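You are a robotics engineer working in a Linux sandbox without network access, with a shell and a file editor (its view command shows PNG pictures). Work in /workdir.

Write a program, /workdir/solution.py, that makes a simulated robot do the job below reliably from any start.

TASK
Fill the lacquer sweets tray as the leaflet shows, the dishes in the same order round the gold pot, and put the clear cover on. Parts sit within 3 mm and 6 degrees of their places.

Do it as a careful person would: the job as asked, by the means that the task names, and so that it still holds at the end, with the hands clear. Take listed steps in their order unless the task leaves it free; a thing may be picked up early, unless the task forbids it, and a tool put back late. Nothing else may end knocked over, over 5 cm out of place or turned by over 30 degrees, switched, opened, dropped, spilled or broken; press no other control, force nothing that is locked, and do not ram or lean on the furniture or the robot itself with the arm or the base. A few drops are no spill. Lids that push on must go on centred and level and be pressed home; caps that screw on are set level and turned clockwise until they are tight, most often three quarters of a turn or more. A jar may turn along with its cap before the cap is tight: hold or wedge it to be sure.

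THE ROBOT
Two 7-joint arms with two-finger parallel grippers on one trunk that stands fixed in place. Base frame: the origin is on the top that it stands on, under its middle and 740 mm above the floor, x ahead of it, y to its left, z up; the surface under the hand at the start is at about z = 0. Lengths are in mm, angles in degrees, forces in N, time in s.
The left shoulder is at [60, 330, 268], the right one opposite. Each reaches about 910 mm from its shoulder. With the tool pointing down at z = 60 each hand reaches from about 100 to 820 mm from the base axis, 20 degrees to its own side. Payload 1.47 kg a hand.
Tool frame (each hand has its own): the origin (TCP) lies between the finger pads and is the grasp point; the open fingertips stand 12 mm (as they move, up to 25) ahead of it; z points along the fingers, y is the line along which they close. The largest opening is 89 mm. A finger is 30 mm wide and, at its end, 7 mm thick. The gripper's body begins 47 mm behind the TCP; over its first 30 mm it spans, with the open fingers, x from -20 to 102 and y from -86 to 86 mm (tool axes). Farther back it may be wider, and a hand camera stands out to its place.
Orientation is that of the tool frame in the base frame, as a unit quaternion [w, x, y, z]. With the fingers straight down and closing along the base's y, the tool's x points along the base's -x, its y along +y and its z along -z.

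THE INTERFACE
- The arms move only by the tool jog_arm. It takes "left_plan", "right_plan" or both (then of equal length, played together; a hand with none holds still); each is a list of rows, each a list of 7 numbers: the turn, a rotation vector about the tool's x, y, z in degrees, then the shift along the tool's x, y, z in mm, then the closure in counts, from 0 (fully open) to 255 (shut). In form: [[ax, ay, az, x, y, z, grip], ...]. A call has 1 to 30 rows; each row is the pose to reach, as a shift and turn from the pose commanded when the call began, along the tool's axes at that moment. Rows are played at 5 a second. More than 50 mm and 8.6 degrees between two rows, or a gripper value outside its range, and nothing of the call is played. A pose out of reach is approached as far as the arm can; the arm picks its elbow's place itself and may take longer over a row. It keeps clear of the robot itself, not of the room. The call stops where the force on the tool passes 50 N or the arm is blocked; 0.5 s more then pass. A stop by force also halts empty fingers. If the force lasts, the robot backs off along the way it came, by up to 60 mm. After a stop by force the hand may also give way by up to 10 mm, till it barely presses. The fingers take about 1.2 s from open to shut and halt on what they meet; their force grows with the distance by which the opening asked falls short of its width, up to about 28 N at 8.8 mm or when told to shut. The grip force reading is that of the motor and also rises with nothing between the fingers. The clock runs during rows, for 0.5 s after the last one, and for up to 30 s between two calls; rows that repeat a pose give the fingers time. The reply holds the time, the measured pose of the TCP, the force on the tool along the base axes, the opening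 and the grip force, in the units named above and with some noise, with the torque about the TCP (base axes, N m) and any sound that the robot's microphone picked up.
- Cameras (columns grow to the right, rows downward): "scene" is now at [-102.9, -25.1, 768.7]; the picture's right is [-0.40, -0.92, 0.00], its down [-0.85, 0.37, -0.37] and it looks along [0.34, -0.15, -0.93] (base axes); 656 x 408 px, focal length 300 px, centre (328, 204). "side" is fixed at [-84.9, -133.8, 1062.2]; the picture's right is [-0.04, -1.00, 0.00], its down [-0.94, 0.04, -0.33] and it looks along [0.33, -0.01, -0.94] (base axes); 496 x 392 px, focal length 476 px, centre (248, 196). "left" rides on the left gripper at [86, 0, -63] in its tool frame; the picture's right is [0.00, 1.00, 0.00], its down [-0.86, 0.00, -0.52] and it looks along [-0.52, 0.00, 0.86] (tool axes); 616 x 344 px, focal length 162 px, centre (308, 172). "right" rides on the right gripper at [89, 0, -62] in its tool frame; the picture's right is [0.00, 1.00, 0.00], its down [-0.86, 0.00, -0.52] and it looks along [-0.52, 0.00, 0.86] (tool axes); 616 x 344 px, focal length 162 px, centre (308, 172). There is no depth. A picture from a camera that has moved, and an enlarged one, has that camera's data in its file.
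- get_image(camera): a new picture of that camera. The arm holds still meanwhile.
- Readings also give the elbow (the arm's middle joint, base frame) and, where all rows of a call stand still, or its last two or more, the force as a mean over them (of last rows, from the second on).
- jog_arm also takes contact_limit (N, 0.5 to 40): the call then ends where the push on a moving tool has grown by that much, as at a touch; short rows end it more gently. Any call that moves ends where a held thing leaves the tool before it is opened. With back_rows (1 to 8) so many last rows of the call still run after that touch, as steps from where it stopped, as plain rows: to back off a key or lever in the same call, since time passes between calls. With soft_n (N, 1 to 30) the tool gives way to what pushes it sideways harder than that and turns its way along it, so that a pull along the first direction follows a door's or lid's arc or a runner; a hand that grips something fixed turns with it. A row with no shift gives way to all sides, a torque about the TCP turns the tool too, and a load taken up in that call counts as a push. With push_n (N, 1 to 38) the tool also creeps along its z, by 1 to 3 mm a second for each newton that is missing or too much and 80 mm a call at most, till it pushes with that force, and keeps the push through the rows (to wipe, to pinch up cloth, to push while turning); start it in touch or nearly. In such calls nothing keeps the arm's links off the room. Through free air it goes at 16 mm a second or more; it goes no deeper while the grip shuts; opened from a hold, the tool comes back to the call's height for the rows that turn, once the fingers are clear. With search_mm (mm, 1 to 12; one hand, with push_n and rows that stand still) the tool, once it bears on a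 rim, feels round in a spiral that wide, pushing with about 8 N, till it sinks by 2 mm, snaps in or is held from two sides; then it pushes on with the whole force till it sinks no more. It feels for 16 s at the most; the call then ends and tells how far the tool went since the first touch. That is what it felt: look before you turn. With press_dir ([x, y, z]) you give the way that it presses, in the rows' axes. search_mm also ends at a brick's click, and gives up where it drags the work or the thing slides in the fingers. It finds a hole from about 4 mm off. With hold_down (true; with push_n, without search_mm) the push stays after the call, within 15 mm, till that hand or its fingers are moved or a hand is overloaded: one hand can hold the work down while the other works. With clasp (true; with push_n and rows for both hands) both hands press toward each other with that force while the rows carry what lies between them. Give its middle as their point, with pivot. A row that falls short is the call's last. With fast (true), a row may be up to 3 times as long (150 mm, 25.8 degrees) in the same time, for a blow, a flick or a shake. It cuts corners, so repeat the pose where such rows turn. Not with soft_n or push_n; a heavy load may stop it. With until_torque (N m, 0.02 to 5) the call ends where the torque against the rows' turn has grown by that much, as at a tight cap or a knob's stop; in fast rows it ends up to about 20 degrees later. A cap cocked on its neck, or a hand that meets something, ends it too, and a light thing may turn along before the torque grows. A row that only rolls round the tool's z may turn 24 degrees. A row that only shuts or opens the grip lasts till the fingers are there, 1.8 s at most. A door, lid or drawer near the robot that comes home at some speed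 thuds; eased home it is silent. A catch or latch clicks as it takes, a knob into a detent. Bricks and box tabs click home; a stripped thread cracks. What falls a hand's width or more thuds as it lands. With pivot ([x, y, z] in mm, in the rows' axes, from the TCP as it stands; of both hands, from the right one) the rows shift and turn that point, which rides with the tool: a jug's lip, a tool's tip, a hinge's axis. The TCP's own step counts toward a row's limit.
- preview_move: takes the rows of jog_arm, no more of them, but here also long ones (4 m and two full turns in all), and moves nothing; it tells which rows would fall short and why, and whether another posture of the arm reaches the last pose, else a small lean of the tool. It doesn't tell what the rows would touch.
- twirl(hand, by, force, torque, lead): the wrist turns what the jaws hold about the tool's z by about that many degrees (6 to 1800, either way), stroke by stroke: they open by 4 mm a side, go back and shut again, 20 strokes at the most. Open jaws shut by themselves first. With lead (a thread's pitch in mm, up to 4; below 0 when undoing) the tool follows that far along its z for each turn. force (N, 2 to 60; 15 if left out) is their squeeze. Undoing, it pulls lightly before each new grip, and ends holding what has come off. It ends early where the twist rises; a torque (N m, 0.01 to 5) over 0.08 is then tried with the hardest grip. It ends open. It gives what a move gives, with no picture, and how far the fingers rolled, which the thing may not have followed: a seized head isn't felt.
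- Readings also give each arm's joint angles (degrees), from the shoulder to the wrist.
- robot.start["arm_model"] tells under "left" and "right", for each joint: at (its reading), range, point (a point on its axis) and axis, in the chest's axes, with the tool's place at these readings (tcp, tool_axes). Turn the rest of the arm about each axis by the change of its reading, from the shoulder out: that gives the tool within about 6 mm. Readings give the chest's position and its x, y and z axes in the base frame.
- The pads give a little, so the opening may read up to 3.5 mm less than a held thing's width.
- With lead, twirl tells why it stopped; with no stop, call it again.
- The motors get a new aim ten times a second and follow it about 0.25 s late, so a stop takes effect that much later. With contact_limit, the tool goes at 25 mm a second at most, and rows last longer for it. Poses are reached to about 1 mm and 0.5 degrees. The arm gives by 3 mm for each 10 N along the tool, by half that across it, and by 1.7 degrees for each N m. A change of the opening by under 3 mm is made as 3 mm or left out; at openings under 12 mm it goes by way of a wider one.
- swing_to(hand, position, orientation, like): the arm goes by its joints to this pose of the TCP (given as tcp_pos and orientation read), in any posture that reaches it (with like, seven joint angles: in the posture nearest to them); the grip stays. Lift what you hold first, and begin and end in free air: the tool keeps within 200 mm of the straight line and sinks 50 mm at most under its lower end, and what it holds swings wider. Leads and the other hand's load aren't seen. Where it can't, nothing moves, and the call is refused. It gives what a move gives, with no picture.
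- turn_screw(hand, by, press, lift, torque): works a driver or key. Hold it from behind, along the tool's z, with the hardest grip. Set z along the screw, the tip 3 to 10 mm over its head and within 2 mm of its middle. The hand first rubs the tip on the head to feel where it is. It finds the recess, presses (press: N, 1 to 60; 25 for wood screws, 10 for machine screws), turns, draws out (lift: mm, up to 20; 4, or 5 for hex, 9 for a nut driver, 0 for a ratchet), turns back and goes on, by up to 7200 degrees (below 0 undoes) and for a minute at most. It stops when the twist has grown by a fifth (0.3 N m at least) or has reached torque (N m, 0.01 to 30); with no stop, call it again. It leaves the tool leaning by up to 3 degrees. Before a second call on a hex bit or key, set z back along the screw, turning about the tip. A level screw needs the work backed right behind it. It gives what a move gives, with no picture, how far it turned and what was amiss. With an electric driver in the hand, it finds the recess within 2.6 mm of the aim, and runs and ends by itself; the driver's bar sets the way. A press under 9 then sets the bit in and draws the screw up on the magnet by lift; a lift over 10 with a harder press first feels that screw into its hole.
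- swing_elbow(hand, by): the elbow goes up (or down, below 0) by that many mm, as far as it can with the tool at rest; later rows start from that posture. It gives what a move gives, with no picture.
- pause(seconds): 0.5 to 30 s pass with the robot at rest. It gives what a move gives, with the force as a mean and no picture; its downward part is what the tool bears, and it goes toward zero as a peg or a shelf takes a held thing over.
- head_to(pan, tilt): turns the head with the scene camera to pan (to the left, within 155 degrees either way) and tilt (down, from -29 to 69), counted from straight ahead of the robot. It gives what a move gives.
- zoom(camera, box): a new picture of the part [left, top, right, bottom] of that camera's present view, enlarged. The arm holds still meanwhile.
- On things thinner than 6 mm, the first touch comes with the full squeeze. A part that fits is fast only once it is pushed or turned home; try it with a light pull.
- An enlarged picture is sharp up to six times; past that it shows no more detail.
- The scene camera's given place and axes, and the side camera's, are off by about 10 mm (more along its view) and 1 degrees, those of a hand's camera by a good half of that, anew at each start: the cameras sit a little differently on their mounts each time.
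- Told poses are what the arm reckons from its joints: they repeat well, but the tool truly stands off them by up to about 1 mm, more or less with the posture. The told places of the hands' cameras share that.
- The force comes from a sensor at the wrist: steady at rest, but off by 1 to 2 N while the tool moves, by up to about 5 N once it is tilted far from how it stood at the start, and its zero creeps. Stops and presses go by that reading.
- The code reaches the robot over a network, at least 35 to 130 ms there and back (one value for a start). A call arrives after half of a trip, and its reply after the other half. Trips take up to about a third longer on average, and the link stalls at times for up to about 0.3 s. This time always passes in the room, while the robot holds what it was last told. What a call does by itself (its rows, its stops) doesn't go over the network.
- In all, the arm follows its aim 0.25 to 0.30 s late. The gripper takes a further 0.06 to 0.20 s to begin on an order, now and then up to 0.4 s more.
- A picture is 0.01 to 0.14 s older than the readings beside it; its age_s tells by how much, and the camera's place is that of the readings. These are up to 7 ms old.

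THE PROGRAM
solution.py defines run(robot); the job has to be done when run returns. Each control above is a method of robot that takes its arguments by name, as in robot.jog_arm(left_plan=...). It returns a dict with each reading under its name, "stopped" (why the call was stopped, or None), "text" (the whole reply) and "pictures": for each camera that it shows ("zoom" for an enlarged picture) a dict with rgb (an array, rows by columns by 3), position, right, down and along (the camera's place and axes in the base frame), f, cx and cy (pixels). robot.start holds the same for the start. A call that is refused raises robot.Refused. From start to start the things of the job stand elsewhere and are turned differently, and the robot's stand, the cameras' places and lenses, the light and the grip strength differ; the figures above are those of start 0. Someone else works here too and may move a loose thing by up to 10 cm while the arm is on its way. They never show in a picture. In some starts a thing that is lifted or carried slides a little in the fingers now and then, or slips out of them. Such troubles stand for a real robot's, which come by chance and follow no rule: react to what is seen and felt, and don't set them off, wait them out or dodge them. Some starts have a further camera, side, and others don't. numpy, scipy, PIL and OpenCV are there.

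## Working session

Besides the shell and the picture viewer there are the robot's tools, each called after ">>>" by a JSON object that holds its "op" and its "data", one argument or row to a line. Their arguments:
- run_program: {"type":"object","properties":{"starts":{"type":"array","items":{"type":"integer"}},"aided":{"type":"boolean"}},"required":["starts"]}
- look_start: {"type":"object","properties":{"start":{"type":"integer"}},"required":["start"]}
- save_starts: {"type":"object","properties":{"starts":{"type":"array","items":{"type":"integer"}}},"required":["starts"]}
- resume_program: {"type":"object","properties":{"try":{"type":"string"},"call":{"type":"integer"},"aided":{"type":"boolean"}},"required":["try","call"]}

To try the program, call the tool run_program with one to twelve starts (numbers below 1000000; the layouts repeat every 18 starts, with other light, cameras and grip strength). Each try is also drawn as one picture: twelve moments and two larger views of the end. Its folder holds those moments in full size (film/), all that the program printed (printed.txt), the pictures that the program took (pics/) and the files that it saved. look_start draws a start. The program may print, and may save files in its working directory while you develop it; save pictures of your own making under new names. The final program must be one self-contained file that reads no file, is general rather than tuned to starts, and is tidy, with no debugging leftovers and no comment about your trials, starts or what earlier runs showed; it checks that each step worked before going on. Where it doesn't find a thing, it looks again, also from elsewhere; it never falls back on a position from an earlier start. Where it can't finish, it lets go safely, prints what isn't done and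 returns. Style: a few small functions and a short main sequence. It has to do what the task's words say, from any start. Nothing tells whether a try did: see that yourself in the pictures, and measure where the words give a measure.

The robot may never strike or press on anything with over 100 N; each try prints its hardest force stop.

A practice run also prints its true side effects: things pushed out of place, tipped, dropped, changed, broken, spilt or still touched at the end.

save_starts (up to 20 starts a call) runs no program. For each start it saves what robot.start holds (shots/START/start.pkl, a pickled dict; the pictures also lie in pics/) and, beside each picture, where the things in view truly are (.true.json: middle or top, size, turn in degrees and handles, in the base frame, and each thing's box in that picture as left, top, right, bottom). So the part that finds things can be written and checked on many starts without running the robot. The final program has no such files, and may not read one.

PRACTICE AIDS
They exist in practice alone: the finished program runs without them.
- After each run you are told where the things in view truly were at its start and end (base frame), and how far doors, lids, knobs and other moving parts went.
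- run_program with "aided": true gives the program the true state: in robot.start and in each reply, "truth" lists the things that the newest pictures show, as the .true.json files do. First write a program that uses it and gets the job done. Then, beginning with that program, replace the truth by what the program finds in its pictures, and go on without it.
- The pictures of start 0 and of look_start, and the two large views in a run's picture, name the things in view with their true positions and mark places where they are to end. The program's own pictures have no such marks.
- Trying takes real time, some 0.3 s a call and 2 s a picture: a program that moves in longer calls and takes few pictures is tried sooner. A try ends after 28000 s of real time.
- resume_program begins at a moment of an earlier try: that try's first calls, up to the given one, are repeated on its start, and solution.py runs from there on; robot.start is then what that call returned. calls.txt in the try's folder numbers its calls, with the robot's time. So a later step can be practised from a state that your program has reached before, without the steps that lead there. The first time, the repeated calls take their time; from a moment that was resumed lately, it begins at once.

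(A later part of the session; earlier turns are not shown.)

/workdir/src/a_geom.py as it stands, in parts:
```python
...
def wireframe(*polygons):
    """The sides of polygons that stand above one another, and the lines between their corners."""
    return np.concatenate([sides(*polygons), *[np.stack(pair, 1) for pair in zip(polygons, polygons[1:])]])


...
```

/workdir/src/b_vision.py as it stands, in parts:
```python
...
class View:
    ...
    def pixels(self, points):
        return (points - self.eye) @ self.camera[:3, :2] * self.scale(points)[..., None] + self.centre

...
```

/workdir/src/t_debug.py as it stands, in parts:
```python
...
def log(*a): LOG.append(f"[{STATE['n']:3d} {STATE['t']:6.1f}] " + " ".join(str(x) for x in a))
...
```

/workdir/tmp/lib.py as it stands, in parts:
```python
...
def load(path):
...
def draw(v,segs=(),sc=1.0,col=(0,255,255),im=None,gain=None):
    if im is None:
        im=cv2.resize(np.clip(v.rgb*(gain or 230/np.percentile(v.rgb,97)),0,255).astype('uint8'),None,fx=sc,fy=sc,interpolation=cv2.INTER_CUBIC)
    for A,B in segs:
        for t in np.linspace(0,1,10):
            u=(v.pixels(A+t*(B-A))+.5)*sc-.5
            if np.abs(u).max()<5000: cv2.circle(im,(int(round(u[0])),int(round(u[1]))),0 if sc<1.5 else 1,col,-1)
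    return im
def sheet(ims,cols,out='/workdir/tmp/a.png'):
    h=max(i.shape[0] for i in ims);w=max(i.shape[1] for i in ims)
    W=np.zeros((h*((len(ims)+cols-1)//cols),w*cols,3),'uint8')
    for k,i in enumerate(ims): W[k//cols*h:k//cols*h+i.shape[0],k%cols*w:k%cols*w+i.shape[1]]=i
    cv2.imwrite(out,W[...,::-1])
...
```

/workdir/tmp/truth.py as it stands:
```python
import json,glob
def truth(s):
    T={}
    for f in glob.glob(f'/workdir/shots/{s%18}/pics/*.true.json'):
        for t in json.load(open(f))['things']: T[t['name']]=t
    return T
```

```bash
cd /workdir; cat src/d_arm.py src/t_debug.py; cat build.sh; cat tmp/ev.sh tmp/lg.sh
```

```text
# ---------------------------------------------------------------- the arms

FLIP = frame(roll=180)  # between the robot's tool frame and the hand's frame
OPEN = 88.7
LIFT = 85  # parts travel this far above the table
HIGH = 330  # a hand at this height clears everything
LANE = 280  # from this x on, a turning hand clears the arms' bases
TWIST = 165  # how far the wrist turns either way


def raised(pose, by=LIFT):
    return pose + [0, 0, by, 0, 0, 0]


def backed(pose, by):
    """The pose of a hand drawn back along its fingers."""
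    return np.r_[moved(frame(*pose), [0, 0, by]), pose[3:]]


def finger(opening, side):
    half, tip = opening / 2, -fingertips(opening)
    rows = (half, tip), (half + 7, tip), (half + 11, tip + 13), (half + 20, tip + 37), (half + 42, 47), (half, 47)
    return np.array([(x, side * y, z) for y, z in rows for x in (-15, -7, 0, 7, 15)])


def hand_points(opening):
    """Points on the outside of the fingers, the gripper, its camera and the wrist."""
    rows = (20, 112, 40, 47), (20, 112, 0, 47), (-45, 112, 40, 100), (-45, 45, 45, 200), (-60, 60, 60, 280)
    body = [(x, side * y, z) for *span, y, z in rows for x in np.linspace(*span, 5) for side in (1, -1)]
    return np.r_[finger(opening, 1), finger(opening, -1), body]


class Arm:
    """One arm with its gripper and camera. Its yaw counts on past a full turn, as the wrist does."""

    def __init__(self, robot, side):
        self.robot, self.side = robot, side
        self.sign = 1 if side == "left" else -1
        self.shoulder = np.array(robot.start["arm_model"][side]["point"][0][:2])
        self.opening, self.mount, self.ground = OPEN, np.zeros(6), None
        self.read(robot.start)
        self.whole = View(robot.start["pictures"][side], self.mount)
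        self.lens = inv(self.frame) @ self.whole.told

    def read(self, reply):
        """Take in a reply's readings. Gives why its call was stopped, if it was."""
        w, *xyz = reply[self.side + "_orientation"]
        tool = frame(*reply[self.side + "_tcp_pos"])
        tool[:3, :3] = Rotation.from_quat([*xyz, w]).as_matrix()
        self.frame = tool @ FLIP
        self.joints = reply[self.side + "_joint angles"]
        self.width = reply[self.side + "_grip_width"]
        self.pose = self.wound(self.frame, self.sign * self.joints[6])
        return reply.get("stopped")

    def bearing(self, pose):
        return np.degrees(np.arctan2(*(pose[:2] - self.shoulder)[::-1]))

    def twist(self):
        return self.pose[3] - self.bearing(self.pose)

    def wound(self, hand, twist=0):
        """A hand frame's pose, with the yaw that brings the wrist nearest to that twist."""
        pose = pose_of(hand)
        middle = self.bearing(pose) + twist
        pose[3] = middle + wrap(pose[3] - middle)
        return pose

    def strain(self, hand):
        """How awkward a hand frame is for the arm."""
        pose, wrist = self.wound(hand), moved(hand, [0, 0, 250])[:2]
        reach, twist = norm(wrist - self.shoulder), abs(pose[3] - self.bearing(pose))
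        across = -self.sign * pose[1]
        if not 170 < reach < 710 or twist > TWIST or tilt(hand) > 62 or (across > 0 and pose[0] < 140):
            return np.inf
        crowding = max(0, min(across + 100, 280 - pose[0]), 2 * (240 - norm(wrist - self.shoulder * [1, -1])))
        return max(0, reach - 630, 260 - reach) + max(0, twist - 130) + 3 * tilt(hand) + crowding

    def rows(self, poses):
        """The poses as a plan for the robot, with turns that count on past half a round."""
        grip = np.interp(-self.opening, [-OPEN, -53.9, -18.8, 0], [0, 100, 200, 255])
        rows, last = [], np.zeros(3)
        for pose in poses:
            step = inv(self.frame @ FLIP) @ frame(*pose) @ FLIP
            turn = Rotation.from_matrix(step[:3, :3]).as_rotvec(degrees=True)
            last = turn - 360 * turn / norm(turn) if norm(turn - last) > 180 else turn
            rows.append([*last, *step[:3, 3], grip])
        return {self.side + "_plan": rows}

    def path(self, waypoints, shift, turn, ease=1):
        """Poses on straight lines through the waypoints, at most shift and turn apart."""
        poses = []
        for start, end in zip([self.pose, *waypoints], waypoints):
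            change = np.subtract(end, start)
            size = max(norm(change[:3]) / shift, np.abs(change[3:]).sum() / turn)
            count = int(np.ceil(size + ease - 1)) if size > 1 else 1
            pace = np.minimum(np.minimum(np.arange(count), np.arange(count)[::-1]) + 1, ease).cumsum()
            poses += list(start + change * pace[:, None] / pace[-1])
        return poses

    def reaches(self, waypoints):
        try:
            return "fall short" not in self.robot.preview_move(**self.rows(self.path(waypoints, 200, 60)))["text"]
        except self.robot.Refused:
            return False

    def play(self, poses, **options):
        """Move through the poses. Gives why the arm stopped early, if it did."""
        for first in range(0, len(poses), 30):
            try:
                stopped = self.read(self.robot.jog_arm(**self.rows(poses[first:first + 30]), **options))
            except self.robot.Refused as refusal:
                stopped = str(refusal)
            if stopped:
                return stopped

    def go(self, *waypoints):
        stopped = self.play(self.path(waypoints, 40, 7.5, ease=3))
        if stopped or not near(self.frame, frame(*waypoints[-1]), 6, 4):
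            raise Trouble(f"the {self.side} arm did not get to its goal: {stopped or 'out of reach'}")

    def feel_down(self, pose):
        """Move gently down to a pose, or till a touch. Gives the way that is left to go."""
        self.play(self.path([pose], 3, 3), contact_limit=4)
        return norm(self.pose[:3] - pose[:3])

    def grip(self, opening):
        self.opening = opening
        self.play([self.pose] * 3)

    def raise_elbow(self):
        with suppress(self.robot.Refused):
            self.read(self.robot.swing_elbow(hand=self.side, by=150))

    def look(self, centre, radius, height=40):
        """An enlarged picture of a disc on the table and of what stands on it. A wide one tells the table's colour."""
        self.whole.told = self.frame @ self.lens
        self.whole.set_mount(self.mount)
        pixels = self.whole.pixels(np.r_[octagon(radius, 0), octagon(radius, height)] + [*centre, 0])
        low = pixels.min(0).clip(0, self.whole.size - 40)
        high = pixels.max(0).clip(low + 40, self.whole.size)
        picture = self.robot.zoom(camera=self.side, box=[round(value) for value in (*low, *high)])["pictures"]["zoom"]
        if radius > 200:
            self.ground = np.median(picture["rgb"], (0, 1))
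        fingers = [moved(self.frame, finger(self.width + 2, side)) for side in (1, -1)]
        return View(picture, self.mount, fingers, self.ground)


# ======== debugging tail (not part of the final program)
import pickle, time, traceback
np.set_printoptions(precision=1, suppress=True, linewidth=200, legacy="1.25")
LOG, VIEWS, STATE = [], [], {"t": 0, "n": 0, "truth": {}}
def log(*a): LOG.append(f"[{STATE['n']:3d} {STATE['t']:6.1f}] " + " ".join(str(x) for x in a))
class Spy:
    def __init__(self, robot): self._r = robot; self.start = robot.start; self.Refused = robot.Refused
    def __getattr__(self, name):
        fn = getattr(self._r, name)
        def call(**k):
            STATE["n"] += 1
            try: r = fn(**k)
            except self.Refused as e: log("REFUSED", name, e); raise
            STATE["t"] = r.get("time_s", STATE["t"])
            for t in r.get("truth", []) or []: STATE["truth"][t["name"]] = t
            side = k.get("hand") or ("left" if "left_plan" in k else "right")
            if name == "preview_move": log("preview", side, r["text"][:260].replace("\n", " "))
            elif name != "zoom":
                log(name, side, len(k.get(side + "_plan", [])), "tcp", r[side + "_tcp_pos"], "w", r[side + "_grip_width"], "F", r[side + "_wrist_force"], "elb", r[side + "_elbow"], "J", np.round(r[side + "_joint angles"]).astype(int).tolist(), r["stopped"] or "", *[l for l in r["text"].split("\n") if "sound" in l.lower() or "heard" in l.lower() or "out of reach" in l])
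            return r
        return call
_look = Arm.look
def look(self, *a):
    v = _look(self, *a); d = dict(v.__dict__); d["rgb"] = cv2.imencode(".jpg", v.rgb.astype("uint8"), [cv2.IMWRITE_JPEG_QUALITY, 97, cv2.IMWRITE_JPEG_SAMPLING_FACTOR, 0x111111])[1]; d["hand"] = self.frame; d["n"] = STATE["n"]
    d["tray"] = STATE["table"].tray.frame; d["parts"] = [(p.name, p.frame, p.seat, p.seated) for p in STATE["table"].parts]
    VIEWS.append((self.side, STATE.get("step"), d)); v.k = len(VIEWS) - 1; log("look", v.k); return v
Arm.look = look
_match = match
def match(view, edges, guess, span):
    m = _match(view, edges, guess, span)
    if STATE.get("step") not in ("scan",): log("   match", STATE.get("step"), len(edges), "share", round(m.share, 2), "at", pose_of(m.frame), "shift", pose_of(inv(guess) @ m.frame))
    return m
_detect = detect
def detect(view, edges, *a):
    out = _detect(view, edges, *a)
    name = [n for n in ("DISH", "POT", "COVER", "TRAY", "LEAFLET") if globals()[n].sketch is edges]
    log("   detect", name, [(round(float(s), 2), *pose_of(f)[[0, 1, 3]].round().astype(int).tolist()) for s, f in out[:10 if name == ["DISH"] else 3]])
    return out
_hunt = hunt
def hunt(*a):
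    out = _hunt(*a); log("   hunt", pose_of(out[0]), "tilt", round(tilt(out[0])), "score", round(out[1], 2), "open", [round(openness(v, out[0]), 2) for v in a[0]]); return out
def traced(name):
    fn = globals()[name]
    def call(*a, **k):
        before = STATE.get("step"); STATE["step"] = name
        names = [x.name for x in a if isinstance(x, Thing)]
        if name not in ("see_tray", "in_hand", "scan", "in_seat", "move"): log(">>", name, *names)
        try: out = fn(*a, **k)
        except Trouble as e: log("TROUBLE in", name, e); raise
        finally: STATE["step"] = before
        if name == "scan": log("   found", [(p.name, pose_of(p.frame)[[0, 1, 3]]) for p in out])
        if name == "plan" and out[1] is not None: log("   plan", a[0].arm.side, out[0], "tilts", round(tilt(a[1].frame @ a[1].shape.grasps[out[0]].frame)), round(tilt(out[1] @ a[1].shape.grasps[out[0]].frame)), "from", pose_of(a[1].frame), "to", pose_of(out[1]))
        if name == "fit_mount" and out: log("   mount", out[0], pose_of(out[1]))
        if name == "in_hand": log("   hold", pose_of(out))
        if name == "in_seat": log("   SEAT", a[1].name, out)
        if name == "locate": log("   LOCATED", a[2].name, *([] if out is None else [pose_of(out), "tilt", round(tilt(out))]))
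        return out
    globals()[name] = call
for _n in "find_tray calibrate fit_mount find_leaflet search scan see_tray follow_tray plan free_places approach put_back pick in_hand line_up seat set_down in_seat find_again locate move".split(): traced(_n)
_init = Table.__init__
def init(self, robot): STATE["table"] = self; _init(self, robot)
Table.__init__ = init
_run = run
def run(robot):
    t0 = time.process_time()
    try: _run(Spy(robot))
    except Exception: log(traceback.format_exc()); print(traceback.format_exc()[-600:])
    print("sim", STATE["t"], "calls", STATE["n"], "cpu", round(time.process_time() - t0), "relays", sum(">> set_down" in l for l in LOG))
    open("log.txt", "w").write("\n".join(LOG)); pickle.dump(VIEWS, open("log.pkl", "wb"))
cd /workdir/src && cat a_geom.py b_vision.py c_shapes.py d_arm.py e_job.py $1 > ../solution.py && python3 -c "import sys; sys.path.insert(0,'/workdir'); sys.dont_write_bytecode=True; import solution" && wc -l ../solution.py
# usage: ev.sh run 'from pattern' lines
sed -n "/$2/,\$p" /workdir/runs/$1/log.txt | grep -E "${4:-TROUBLE|plan.[lr]|stopped|hunt|LOCATED|match.(approach|in_seat|in_hand)|out of reach|found}" | grep -v "TROUBLE in move" | sed -e 's/ elb \[[^]]*\]//' -e 's/  */ /g' -e 's/J \[[^]]*\]//' -e 's/: the force on the tool.*//' -e 's/; the commanded.*//' -e 's/array//g' | cut -c1-${5:-170} | head -$3
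# usage: lg.sh run from to  (call numbers)
awk -v a=$2 -v b=$3 '{n=substr($0,2,3)+0; if(n>=a&&n<=b) print}' /workdir/runs/$1/log.txt | sed -e 's/ elb \[[^]]*\]//' -e 's/jog_arm //' -e 's/  */ /g' -e 's/left hand would fall short: //' -e 's/the force on the tool changed by as much.*/touch/' | cut -c1-${4:-170}
```

```bash
cd /workdir; sh tmp/ev.sh 019_start17 '>> plan blue' 120 'TROUBLE|plan.[lr]|stopped|hunt|LOCATED|match.(approach|in_seat|in_hand)|out of reach|found|>> (set_down|seat|put_back|free_places)|sound|heard' 190; cat runs/019_start17/printed.txt | head -20
```

```text
[278 567.5] swing_elbow left 0 tcp [280.4, 384.8, 199.7] w 66.0 F [-0.2, -0.3, 0.4]  left hand out of reach, approached as far as the arm can: row 1
[279 567.5] plan left 0 tilts 0 0 from [469. 384.2 0. 46.9 -0. 0. ] to [270.4 141.6 6. 94.8 -0. 0. ]
[281 573.9] match approach 40 share 1.0 at [470.6 381.7 -0. 47.7 0. 0. ] shift [-0.7 -2.9 -0. 0.9 0. 0. ]
[285 580.7] match in_hand 40 share 0.98 at [471.8 382.4 44.9 136.8 0.7 0.9] shift [-0.4 -0.6 -1.2 -0.9 1. 0.9]
[286 582.5] >> seat blue dish
[288 592.9] jog_arm left 23 tcp [280.0, 167.7, 130.1] w 43.9 F [0.1, -0.5, 0.6]  stopped in row 17 (left hand): the held thing left the tool
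[288 592.9] TROUBLE in seat the left arm did not get to its goal: stopped in row 17 (left hand): the held thing left the tool
[288 592.9] >> put_back
[298 611.9] hunt [253.3 217.6 27. 104.3 88.5 0.5] tilt 88 score 0.75 open [-0.05, -0.14, -0.06, 0.11]
[298 611.9] LOCATED blue dish [244.5 252.7 27.1 -75.2 89.6 1.3] tilt 90
[298 611.9] >> free_places blue dish
[300 621.2] swing_elbow left 0 tcp [329.9, 219.7, 329.3] w 88.8 F [0.0, -0.8, 0.6]  left hand out of reach, approached as far as the arm can: row 1
[303 626.5] swing_elbow left 0 tcp [279.3, 252.6, 200.3] w 88.8 F [0.0, -0.9, 0.5]  left hand out of reach, approached as far as the arm can: row 1
[304 626.5] plan left 49 tilts 0 55 from [244.5 252.7 27.1 -75.2 89.6 1.3] to [300. 444.8 15.5 180. 35. 0. ]
[306 629.7] match approach 21 share 1.0 at [242.8 251.6 25.5 65.8 89.5 142.3] shift [ 1.6 -1.9 0.7 0.3 0.9 -0. ]
[310 636.8] match in_hand 21 share 1.0 at [247.7 233.5 57.7 13. -0.1 -0.2] shift [ 0.3 -0.6 0.9 -0.5 0.1 -0.5]
[311 638.4] >> set_down blue dish
[314 649.4] jog_arm left 17 tcp [314.6, 444.7, 47.6] w 36.1 F [-3.0, -1.6, 1.5]  stopped in row 17 (left hand)
[324 669.5] hunt [ 299.7 444.5 38.3 177.3 -1.3 -175.5] tilt 175 score 0.62 open [0.06, 0.07, 0.04, 0.03]
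[324 669.5] LOCATED blue dish [ 300. 444.4 38.3 176.8 -2.7 -176.8] tilt 176
[324 669.5] >> free_places blue dish
[327 681.2] swing_elbow left 0 tcp [329.4, 220.6, 329.7] w 88.8 F [-0.2, -0.7, 0.4]  left hand out of reach, approached as far as the arm can: row 1
[330 687.2] swing_elbow left 0 tcp [279.3, 443.8, 200.6] w 88.8 F [-0.2, -0.9, 0.5]  left hand out of reach, approached as far as the arm can: row 1
[331 687.2] plan left 9 tilts 9 59 from [ 300. 444.4 38.3 176.8 -2.7 -176.8] to [ 325. 294.8 35.6 -149.4 -21.1 -111.5]
[333 693.1] match approach 25 share 0.84 at [ 298.3 446.3 32.3 178.1 -0.5 -175.3] shift [ 1.5 2.2 5.9 -1.2 -2.2 1.6]
[337 699.9] match in_hand 25 share 0.64 at [299.1 445. 43.8 -90.7 6.3 0. ] shift [-2. 0.3 -1.8 1.4 -0.9 0.4]
[338 701.5] jog_arm left 5 tcp [297.9, 442.5, 129.3] w 43.9 F [-0.5, -0.6, 0.5]  stopped in row 5 (left hand): the held thing left the tool
[338 701.5] TROUBLE in pick the left arm did not get to its goal: stopped in row 5 (left hand): the held thing left the tool
[338 701.5] >> put_back
[348 720.4] hunt [316.6 442. 0.4 177.3 -0.5 0.7] tilt 1 score 0.6 open [-0.07, -0.08, -0.02, -0.04]
[348 720.4] LOCATED blue dish [ 317.9 443.6 35.2 175.9 -3.7 -176.3] tilt 175
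[348 720.4] >> free_places blue dish
[351 732.1] swing_elbow left 0 tcp [329.5, 219.4, 329.7] w 88.8 F [-0.2, -0.4, 0.4]  left hand out of reach, approached as far as the arm can: row 1
[354 738.0] swing_elbow left 0 tcp [279.7, 443.2, 199.6] w 88.8 F [-0.2, -0.6, 0.5]  left hand out of reach, approached as far as the arm can: row 1
[355 738.0] plan left 10 tilts 17 52 from [ 317.9 443.6 35.2 175.9 -3.7 -176.3] to [ 325. 294.8 35.6 -149.4 -21.1 -111.5]
[357 744.3] match approach 25 share 0.88 at [ 316.6 446.8 31. 177.3 -0.6 -175.2] shift [ 1.3 3.4 4.1 -1.2 -3.2 1.2]
[361 751.1] match in_hand 25 share 0.68 at [317.1 441.3 46.2 -90.9 14.7 0.3] shift [-0.2 0.2 0.9 2.3 -0.4 0.2]
[362 752.8] >> set_down blue dish
[375 786.8] hunt [ 331.8 274.5 25. -162.9 -22.5 90.5] tilt 90 score 0.7 open [0.07, -0.23, -0.01, 0.04]
[375 786.8] LOCATED blue dish [ 321. 309.1 24.1 -163.5 -22.6 -89.5] tilt 90
[375 786.8] >> free_places blue dish
[377 796.6] swing_elbow left 0 tcp [331.5, 218.7, 329.5] w 88.8 F [-0.1, -0.9, 0.1]  left hand out of reach, approached as far as the arm can: row 1
[380 801.8] swing_elbow left 0 tcp [279.6, 308.7, 200.4] w 88.8 F [0.5, -1.1, 0.5]  left hand out of reach, approached as far as the arm can: row 1
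[381 801.8] plan left 59 tilts 1 55 from [ 321. 309.1 24.1 -163.5 -22.6 -89.5] to [ 300. 443.2 14.2 -176.2 -12.7 -32.9]
[383 805.5] match approach 14 share 1.0 at [ 319.8 309.1 23.6 -162.1 -21.8 -89.9] shift [ 0.9 0.9 -0.3 0.8 -1.3 0. ]
[387 812.3] match in_hand 21 share 0.86 at [324.6 291.1 73.7 17.3 -0.2 0.3] shift [-0.7 -0.8 0.5 -0.4 0.6 0.6]
[388 814.1] >> set_down blue dish
[389 817.9] jog_arm left 17 tcp [286.2, 471.4, 141.6] w 26.0 F [1.9, -2.2, 0.5]  stopped in row 17 (left hand): the held thing left the tool
[389 817.9] TROUBLE in set_down the left arm did not get to its goal: stopped in row 17 (left hand): the held thing left the tool
[389 817.9] >> put_back
[399 841.2] hunt [218.7 389.3 26.5 -81. -23.7 -92.3] tilt 92 score 0.66 open [-0.05, 0.29, 0.23, -0.08]
[399 841.2] LOCATED blue dish [219.1 389.5 24.4 -83.2 -22.4 -89.6] tilt 90
[399 841.2] >> free_places blue dish
[402 853.1] swing_elbow left 0 tcp [329.2, 218.3, 329.3] w 88.8 F [-0.3, -0.6, 0.3]  left hand out of reach, approached as far as the arm can: row 1
[405 858.6] swing_elbow left 0 tcp [280.5, 389.2, 200.4] w 88.8 F [0.3, -0.7, 0.3]  left hand out of reach, approached as far as the arm can: row 1
[406 858.6] plan left 58 tilts 0 55 from [219.1 389.5 24.4 -83.2 -22.4 -89.6] to [325. 293.2 14.2 -56.2 -12.7 -32.9]
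[408 864.5] match approach 27 share 1.0 at [219.9 390.1 23.2 -83.6 -22.6 -89.9] shift [-0.9 1. 0.9 -0.2 0.4 -0.5]
[412 871.5] match in_hand 16 share 1.0 at [237.4 392.8 73.6 -82.5 -0.9 -0.4] shift [-0.1 -0.4 1.1 1. -0.5 -0.5]
[413 873.1] >> set_down blue dish
[419 890.0] jog_arm left 27 tcp [280.4, 267.0, 142.6] w 88.8 F [0.3, -1.5, 0.6]  left hand out of reach, approached as far as the arm can: row 9 (row 9: joint 2, 4 at its end (1 is at the sh
[419 890.0] TROUBLE in find_again the left arm did not get to its goal: out of reach
[420 891.4] jog_arm left 22 tcp [280.0, 267.1, 145.2] w 88.8 F [0.2, -1.8, 0.1]  left hand out of reach, approached as far as the arm can: row 4 (row 4: joint 2, 4 at its end (1 is at the sh
[420 891.4] TROUBLE in find_again the left arm did not get to its goal: out of reach
The green dish: it is not between the fingers. Looking for it again.
The white dish: the left arm did not get to its goal: stopped in row 5 (left hand): the held thing left the tool; the commanded pose is now the measured one. Looking for it again.
The blue dish: the left arm did not get to its goal: stopped in row 17 (left hand): the held thing left the tool; the commanded pose is now the measured one. Looking for it again.
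The blue dish: the left arm did not get to its goal: stopped in row 5 (left hand): the held thing left the tool; the commanded pose is now the measured one. Looking for it again.
The blue dish: the left arm did not get to its goal: stopped in row 17 (left hand): the held thing left the tool; the commanded pose is now the measured one. Looking for it again.
The blue dish: the left arm did not get to its goal: out of reach. Looking for it again.
Not in place: blue dish, pot, cover (the left arm did not get to its goal: out of reach)
sim 900.5 calls 423 cpu 49 relays 5
```

```bash
cd /workdir; sh tmp/lg.sh 019_start17 404 424 330; ls runs/019_start17; grep -n "look" runs/019_start17/log.txt | awk -F'[][]' '{print $2, $3}' | sed -n '50,120p' | tr '\n' ';'
```

```text
[404 857.7] left 14 tcp [280.4, 389.4, 200.2] w 88.8 F [0.4, -0.7, 0.3] J [-2, -52, -12, 161, -10, 71, 10] 
[405 858.6] swing_elbow left 0 tcp [280.5, 389.2, 200.4] w 88.8 F [0.3, -0.7, 0.3] J [-2, -52, -12, 161, -10, 71, 10] left hand out of reach, approached as far as the arm can: row 1
[406 858.6] preview left every row is in reach
[406 858.6] plan left 58 tilts 0 55 from [219.1 389.5 24.4 -83.2 -22.4 -89.6] to [325. 293.2 14.2 -56.2 -12.7 -32.9]
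[406 858.6] >> approach blue dish
[407 864.5] left 22 tcp [236.3, 391.4, 158.6] w 54.1 F [0.3, -1.0, 0.2] J [14, -72, -32, 171, -31, 79, -74] 
[408 864.5] look 113
[408 864.5] match approach 27 share 1.0 at [219.9 390.1 23.2 -83.6 -22.6 -89.9] shift [-0.9 1. 0.9 -0.2 0.4 -0.5]
[408 864.5] >> pick blue dish
[409 865.9] left 4 tcp [237.9, 392.5, 117.9] w 54.1 F [-0.1, -1.2, 0.5] J [12, -68, -37, 176, -36, 71, -74] 
[410 869.7] left 16 tcp [237.8, 392.7, 72.4] w 54.1 F [0.0, -0.6, -0.1] J [9, -58, -44, 180, -45, 58, -74] 
[411 871.5] left 3 tcp [237.8, 392.7, 72.5] w 36.1 F [0.1, -0.7, 0.0] J [9, -58, -45, 180, -45, 58, -75] 
[412 871.5] look 114
[412 871.5] match in_hand 16 share 1.0 at [237.4 392.8 73.6 -82.5 -0.9 -0.4] shift [-0.1 -0.4 1.1 1. -0.5 -0.5]
[412 871.5] hold [ 18.6 -44.7 18.4 23. 1. 90.5]
[413 873.1] left 5 tcp [237.6, 391.5, 157.7] w 36.1 F [0.2, -1.1, -0.8] J [14, -71, -32, 171, -31, 79, -74] 
[413 873.1] >> set_down blue dish
[414 878.1] left 22 tcp [307.4, 269.0, 142.9] w 36.1 F [-1.6, -2.2, -0.2] J [127, -57, -65, 163, -74, 118, 71] 
[415 879.5] left 4 tcp [306.1, 269.5, 102.2] w 36.1 F [-1.7, -2.1, -0.1] J [132, -54, -76, 164, -79, 113, 76] 
[416 883.3] left 16 tcp [306.2, 269.7, 55.0] w 36.1 F [-1.7, -1.7, 1.4] J [141, -51, -91, 162, -85, 107, 83] 
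[417 884.9] left 3 tcp [306.2, 269.7, 54.0] w 54.1 F [-1.7, -1.5, 0.7] J [140, -51, -91, 162, -85, 107, 82] 
[418 886.9] left 7 tcp [285.7, 243.7, 122.7] w 54.1 F [-1.7, -1.9, 0.3] J [139, -54, -72, 160, -70, 116, 80] 
[418 886.9] >> find_again blue dish
[419 890.0] left 27 tcp [280.4, 267.0, 142.6] w 88.8 F [0.3, -1.5, 0.6] J [122, -116, -53, 181, -90, 146, 33] left hand out of reach, approached as far as the arm can: row 9 (row 9: joint 2, 4 at its end (1 is at the shoulder); short by 3.0 mm and 3.0 degrees)
[419 890.0] TROUBLE in find_again the left arm did not get to its goal: out of reach
[419 890.0] TROUBLE in move the left arm did not get to its goal: out of reach
[419 890.0] >> find_again blue dish
[420 891.4] left 22 tcp [280.0, 267.1, 145.2] w 88.8 F [0.2, -1.8, 0.1] J [121, -116, -51, 181, -88, 145, 31] left hand out of reach, approached as far as the arm can: row 4 (row 4: joint 2, 4 at its end (1 is at the shoulder); short by 5.0 mm and 4.0 degrees)
[420 891.4] TROUBLE in find_again the left arm did not get to its goal: out of reach
[421 892.6] left 3 tcp [280.0, 267.1, 145.1] w 88.8 F [0.3, -1.7, 0.0] J [121, -116, -51, 181, -88, 145, 31] 
[422 899.0] left 29 tcp [320.5, 620.2, 330.2] w 88.8 F [0.5, -1.0, 0.0] J [77, -90, -39, 109, -69, 137, 64] 
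[423 900.5] swing_elbow left 0 tcp [320.1, 619.7, 329.9] w 88.8 F [0.1, -1.0, 0.6] J [44, -55, -56, 114, -44, 101, 43] 
calls.txt
film
film.png
log.pkl
log.txt
pics
printed.txt
solution.py
179  389.9  look 49;183  403.2  look 50;185  404.2  look 51;190  412.1  look 52;191  412.1  look 53;197  424.1  look 54;201  430.9  look 55;204  438.0  look 56;206  438.9  look 57;213  449.2  look 58;214  449.2  look 59;219  458.1  look 60;223  466.4  look 61;227  476.9  look 62;229  477.8  look 63;234  486.2  look 64;235  486.2  look 65;241  502.6  look 66;245  509.5  look 67;248  517.0  look 68;250  518.0  look 69;255  526.5  look 70;256  526.5  look 71;261  538.1  look 72;265  545.1  look 73;268  550.4  look 74;270  551.4  look 75;275  559.4  look 76;276  559.4  look 77;281  573.9  look 78;285  580.7  look 79;292  599.1  look 80;294  603.4  look 81;296  607.6  look 82;298  611.9  look 83;301  621.2  look 84;306  629.7  look 85;310  636.8  look 86;318  657.2  look 87;320  661.2  look 88;322  665.5  look 89;324  669.5  look 90;328  681.2  look 91;333  693.1  look 92;337  699.9  look 93;342  707.9  look 94;344  712.1  look 95;346  716.1  look 96;348  720.4  look 97;352  732.1  look 98;357  744.3  look 99;361  751.1  look 100;369  774.0  look 101;371  778.2  look 102;373  782.5  look 103;375  786.8  look 104;378  796.6  look 105;383  805.5  look 106;387  812.3  look 107;393  828.4  look 108;395  832.7  look 109;397  836.9  look 110;399  841.2  look 111;403  853.1  look 112;408  864.5  look 113;412  871.5  look 114;
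```

```bash
cd /workdir; cat tmp/lib.py tmp/show.py tmp/h2.py
```

```text
import pickle,sys,time,json,glob
import numpy as np, cv2
exec(''.join(open(f'/workdir/src/{n}.py').read() for n in ('a_geom','b_vision','c_shapes','d_arm','e_job')))
from truth import truth
np.set_printoptions(legacy="1.25")
def load(path):
    out=[]
    for side,tag,d in pickle.load(open(path,'rb')):
        v=View.__new__(View); v.fingers=(); v.__dict__.update(d); v.rgb=(v.rgb if v.rgb.ndim==3 else cv2.imdecode(v.rgb,1)).astype('f'); v.side=side; v.tag=tag; out.append(v)
    g={}
    for v in out:
        if v.tag in('find_tray','search'): g[v.side]=np.median(v.rgb,(0,1))
        if getattr(v,'ground',None) is None: v.ground=g.get(v.side)
    return out
def draw(v,segs=(),sc=1.0,col=(0,255,255),im=None,gain=None):
    if im is None:
        im=cv2.resize(np.clip(v.rgb*(gain or 230/np.percentile(v.rgb,97)),0,255).astype('uint8'),None,fx=sc,fy=sc,interpolation=cv2.INTER_CUBIC)
    for A,B in segs:
        for t in np.linspace(0,1,10):
            u=(v.pixels(A+t*(B-A))+.5)*sc-.5
            if np.abs(u).max()<5000: cv2.circle(im,(int(round(u[0])),int(round(u[1]))),0 if sc<1.5 else 1,col,-1)
    return im
def sheet(ims,cols,out='/workdir/tmp/a.png'):
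    h=max(i.shape[0] for i in ims);w=max(i.shape[1] for i in ims)
    W=np.zeros((h*((len(ims)+cols-1)//cols),w*cols,3),'uint8')
    for k,i in enumerate(ims): W[k//cols*h:k//cols*h+i.shape[0],k%cols*w:k%cols*w+i.shape[1]]=i
    cv2.imwrite(out,W[...,::-1])
np.set_printoptions(precision=2,suppress=True,linewidth=170)

class T(Table):
    def __init__(s,v):
        s.tray,s.leaflet=Thing('tray',TRAY,LACQUER),Thing('leaflet',LEAFLET); s.tray.frame=v.tray; s.centre=v.tray[:2,3]
        s.parts=[Thing(f"{c} dish",DISH,t,frame(yaw=-45*k)@frame(72,0,6)) for k,(c,t) in enumerate(DISHES.items())]+[Thing("pot",POT,GOLD,frame(z=6)),Thing("cover",COVER,GOLD,frame(z=16))]
        for p,(n,f,seat,sd) in zip(s.parts,v.parts): p.frame,p.seated=f,sd
        s.part=([p for p in s.parts if not p.seated]+[None])[0]
import sys
from lib import *
V=load(f'/workdir/runs/{sys.argv[1]}/log.pkl')
ims=[]
for k in sys.argv[2:]:
    v=V[int(k)]; im=draw(v,sc=640/max(v.rgb.shape[:2])); cv2.putText(im,f'{k} {v.tag}',(5,20),0,.6,(255,255,0),1); ims.append(im)
sheet(ims,2)
from lib import *
run=sys.argv[1]; V=load(f'/workdir/runs/{run}/log.pkl')
ks=[k for k,v in enumerate(V) if v.tag=='find_again']
ims=[]
for i in range(0,len(ks),4):
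    vs=[V[k] for k in ks[i:i+4]]; t=T(vs[0]); p=t.part; c=np.mean([moved(v.camera,[0,0,1])[:2] for v in vs],0)
    # centre of the views
    pts=[]
    for v in vs:
        d=v.camera[:3,:3]@np.r_[(v.size/2-v.centre)/v.f,1]; pts.append((v.eye-d*v.eye[2]/d[2])[:2])
    c=np.mean(pts,0); others=t.solids(p); t0=time.time()
    pl,sc=hunt(vs,p.shape,p.tints,c,[s.mean(0) for s in others]); op=sum(openness(v,pl) for v in vs)
    if op<0 and p.shape is DISH: pl=pl@frame(z=36,roll=180)
    tr=triangulate(vs,p.shape,pl,others)
    print(ks[i],p.name[:6],round(sc,2),'open',round(abs(op),2),'hunt',pose_of(pl).round(),'tri',pose_of(tr).round(1),round(time.time()-t0,1))
    if str(ks[i]) in sys.argv[2:]:
      for v in vs:
        im=draw(v,moved(tr,p.shape.edges),sc=3); c=((v.pixels(moved(tr,[0,0,18]))+.5)*3).astype(int); ims.append(im[max(0,c[1]-170):c[1]+170,max(0,c[0]-170):c[0]+170])
if ims: sheet(ims,4)
```

```bash
cd /workdir; sh tmp/ev.sh 019_start15 '>> plan red' 40 'TROUBLE|plan.[lr]|stopped|hunt|LOCATED|match.(approach|in_seat|in_hand)|out of reach|found|look' 150
```

```text
[111 215.8] >> plan red dish
[114 220.1] plan left 4 tilts 0 0 from [142.5 45.6 -0. 6.3 -0. -0. ] to [ 388.7 -142.9 6. 28. 0. -0. ]
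[116 223.7] look 33
[116 223.7] match approach 40 share 1.0 at [143. 44.5 -0. 6. -0. 0. ] shift [ 0.3 -1.2 -0. -0.2 -0. 0. ]
[119 230.8] TROUBLE in pick it is not between the fingers
[123 240.0] look 34
[125 244.2] look 35
[127 248.4] look 36
[129 252.5] look 37
[129 252.5] hunt [64.6 71.3 1.3 0.8 -2. 1.3] tilt 2 score 0.55 open [-0.08, 0.4, 0.35, 0.36]
[129 252.5] LOCATED red dish [63.4 71.5 0. 0.7 0. 0. ] tilt 0
[129 252.5] >> plan red dish
[131 262.1] swing_elbow left 0 tcp [280.0, 71.1, 199.9] w 88.8 F [0.4, 0.1, -0.3]  left hand out of reach, approached as far as the arm can: row 1
[132 262.1] plan left 5 tilts 12 12 from [63.4 71.5 0. 0.7 0. 0. ] to [ 387.2 -144.8 6. 27.8 0. -0. ]
[134 267.0] look 38
[134 267.0] match approach 40 share 0.6 at [63.6 68.7 -0. 1.4 -0. -0. ] shift [ 0.2 -2.8 -0. 0.7 -0. -0. ]
[134 267.0] TROUBLE in approach it is not where it was
[136 273.5] look 39
[138 277.7] look 40
[140 282.0] look 41
[142 286.2] look 42
[142 286.2] hunt [63.9 70.6 0.9 2.2 -1.9 0.1] tilt 2 score 0.56 open [-0.08, 0.4, 0.33, 0.35]
[142 286.2] LOCATED red dish [64.3 70.9 0. 1.6 0. 0. ] tilt 0
[142 286.2] >> plan red dish
[144 296.0] swing_elbow left 0 tcp [280.2, 70.7, 199.8] w 88.8 F [0.3, 0.1, -0.4]  left hand out of reach, approached as far as the arm can: row 1
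[146 296.0] plan left 4 tilts 0 0 from [64.3 70.9 0. 1.6 0. 0. ] to [ 386.8 -144.9 6. 28.1 0. 0. ]
[148 300.6] look 43
[148 300.6] match approach 40 share 0.72 at [63.7 69. -0. 1.5 -0. -0. ] shift [-0.6 -2. -0. -0.1 -0. -0. ]
[152 307.7] look 44
[152 307.7] match in_hand 40 share 0.05 at [ 64.1 65.7 48.9 -88.9 -3.4 0.6] shift [ 3.2 0.7 3.2 -0.3 -3.1 0.2]
[152 307.7] TROUBLE in in_hand it has slid in the fingers
[152 307.7] TROUBLE in pick it has slid in the fingers
[156 317.3] look 45
[158 321.6] look 46
[160 326.0] look 47
[162 330.3] look 48
[162 330.3] hunt [63.2 70.8 0.9 0.7 -1.8 -0. ] tilt 2 score 0.56 open [-0.08, 0.4, 0.34, 0.36]
[162 330.3] LOCATED red dish [63.5 71. 0. 1. 0. 0. ] tilt 0
[162 330.3] >> plan red dish
[164 339.5] swing_elbow left 0 tcp [280.0, 70.7, 199.8] w 88.8 F [0.5, 0.0, -0.2]  left hand out of reach, approached as far as the arm can: row 1
```

View /workdir/start0/pics/000_side.png

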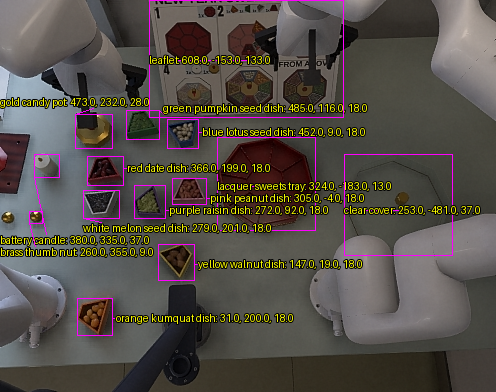

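```bash
cd /workdir/tmp; cat > p1.py <<'E'
from lib import *
V=load('/workdir/runs/019_start15/log.pkl')
ims=[]
def box(x0,x1,y0,y1,z0,z1):
    r=lambda z: np.array([[x0,y0,z],[x1,y0,z],[x1,y1,z],[x0,y1,z]],float)
    return wireframe(r(z0),r(z1))
for k in (35,36,37,38,43,33):
    v=V[k]; sc=640/max(v.rgb.shape[:2]); im=draw(v,box(-30,100,-30,30,100,140),sc=sc,gain=3); cv2.putText(im,f'{k} {v.eye.round()}',(5,20),0,.6,(255,255,0),1); ims.append(im)
sheet(ims,2)
E
python3 p1.py
```

```text
(no output)
```

View /workdir/tmp/a.png

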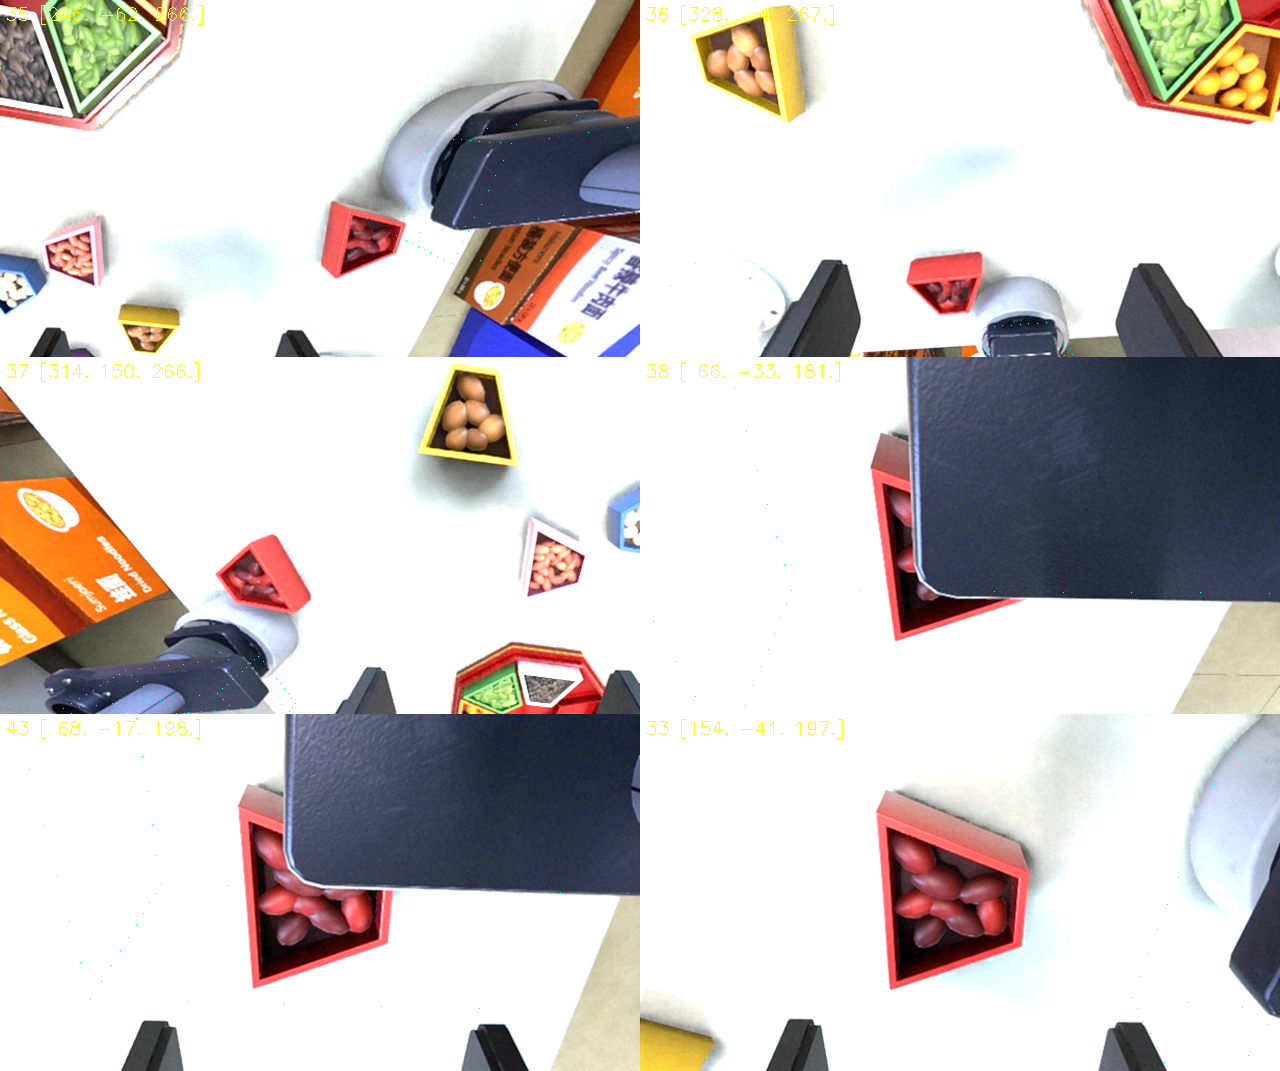

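```bash
cd /workdir/tmp; cat > p2.py <<'E'
from lib import *
V=load('/workdir/runs/019_start15/log.pkl')
def tri(obs):
    def e(p): return np.concatenate([V[k].pixels(p)*640/max(V[k].rgb.shape[:2])-u for k,u in obs])
    r=least_squares(e,[60,20,110]); print(r.x,r.fun)
tri([(38,(275,240)),(43,(286,170)),(35,(452,227))])
tri([(35,(452,227)),(37,(247,297))])
tri([(35,(493,141)),(37,(265,325))])
tri([(35,(433,220)),(37,(268,328))])
for k in (35,37):
  v=V[k]; print(v.pixels(np.array([[70,25,125.],[70,-25,125],[70,25,100],[70,-25,100]]))*640/max(v.rgb.shape[:2]))
E
python3 p2.py
```

```text
[ 72.6   26.02 107.13] [ 1.65  0.08 -1.69 -0.37  0.11  0.78]
[69.23 24.99 95.6 ] [ -9.92  -7.63 -13.41   5.95]
[ 48.45 -21.19  81.06] [-5.49 -4.05 -9.33  3.86]
[102.25   9.72 118.23] [-6.24 -4.57 -9.17  3.74]
[[486.95 237.07]
 [539.33 141.93]
 [446.88 221.82]
 [484.45 138.02]]
[[203.43 328.59]
 [242.8  368.1 ]
 [230.18 306.35]
 [263.54 344.8 ]]
```

```bash
cd /workdir/tmp; python3 h2.py 019_start17 80 108
```

```text
25 green  0.67 open 1.74 hunt [ 402.  444.    1. -176.    1.    0.] tri [ 401.9  443.7   -0.4 -175.3   -0.4    1.2] 3.3
37 white  0.7 open 0.13 hunt [292. 350.  27.  44.  89. -89.] tri [293.1 350.7  26.8  48.5  89.9 -85.7] 3.3
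44 white  0.71 open 1.82 hunt [ 380.  445.    2. -119.    4.    0.] tri [ 378.9  444.    -0.5 -119.7   -0.     0.4] 3.3
80 blue d 0.51 open 0.17 hunt [ 246.  253.   26. -164.  -22.  -92.] tri [ 245.7  253.1   25.  -166.4  -22.1  -89.7] 3.4
87 blue d 0.62 open 0.18 hunt [ 300.  444.   38.  177.   -1. -176.] tri [ 301.4  445.5   34.5  177.5   -4.4 -175.7] 3.2
94 blue d 0.6 open 0.19 hunt [ 317.  442.   36.  177.   -1. -179.] tri [ 317.   443.4   37.7  176.7   -2.3 -177.3] 3.2
101 blue d 0.57 open 0.13 hunt [ 323.  310.   30. -147.   86.  -75.] tri [ 322.9  309.2   29.6 -162.1   86.1  -88.9] 3.2
108 blue d 0.65 open 0.44 hunt [219. 390.  26. -82. -24. -91.] tri [219.2 389.2  22.8 -83.3 -22.  -90.3] 3.2
```

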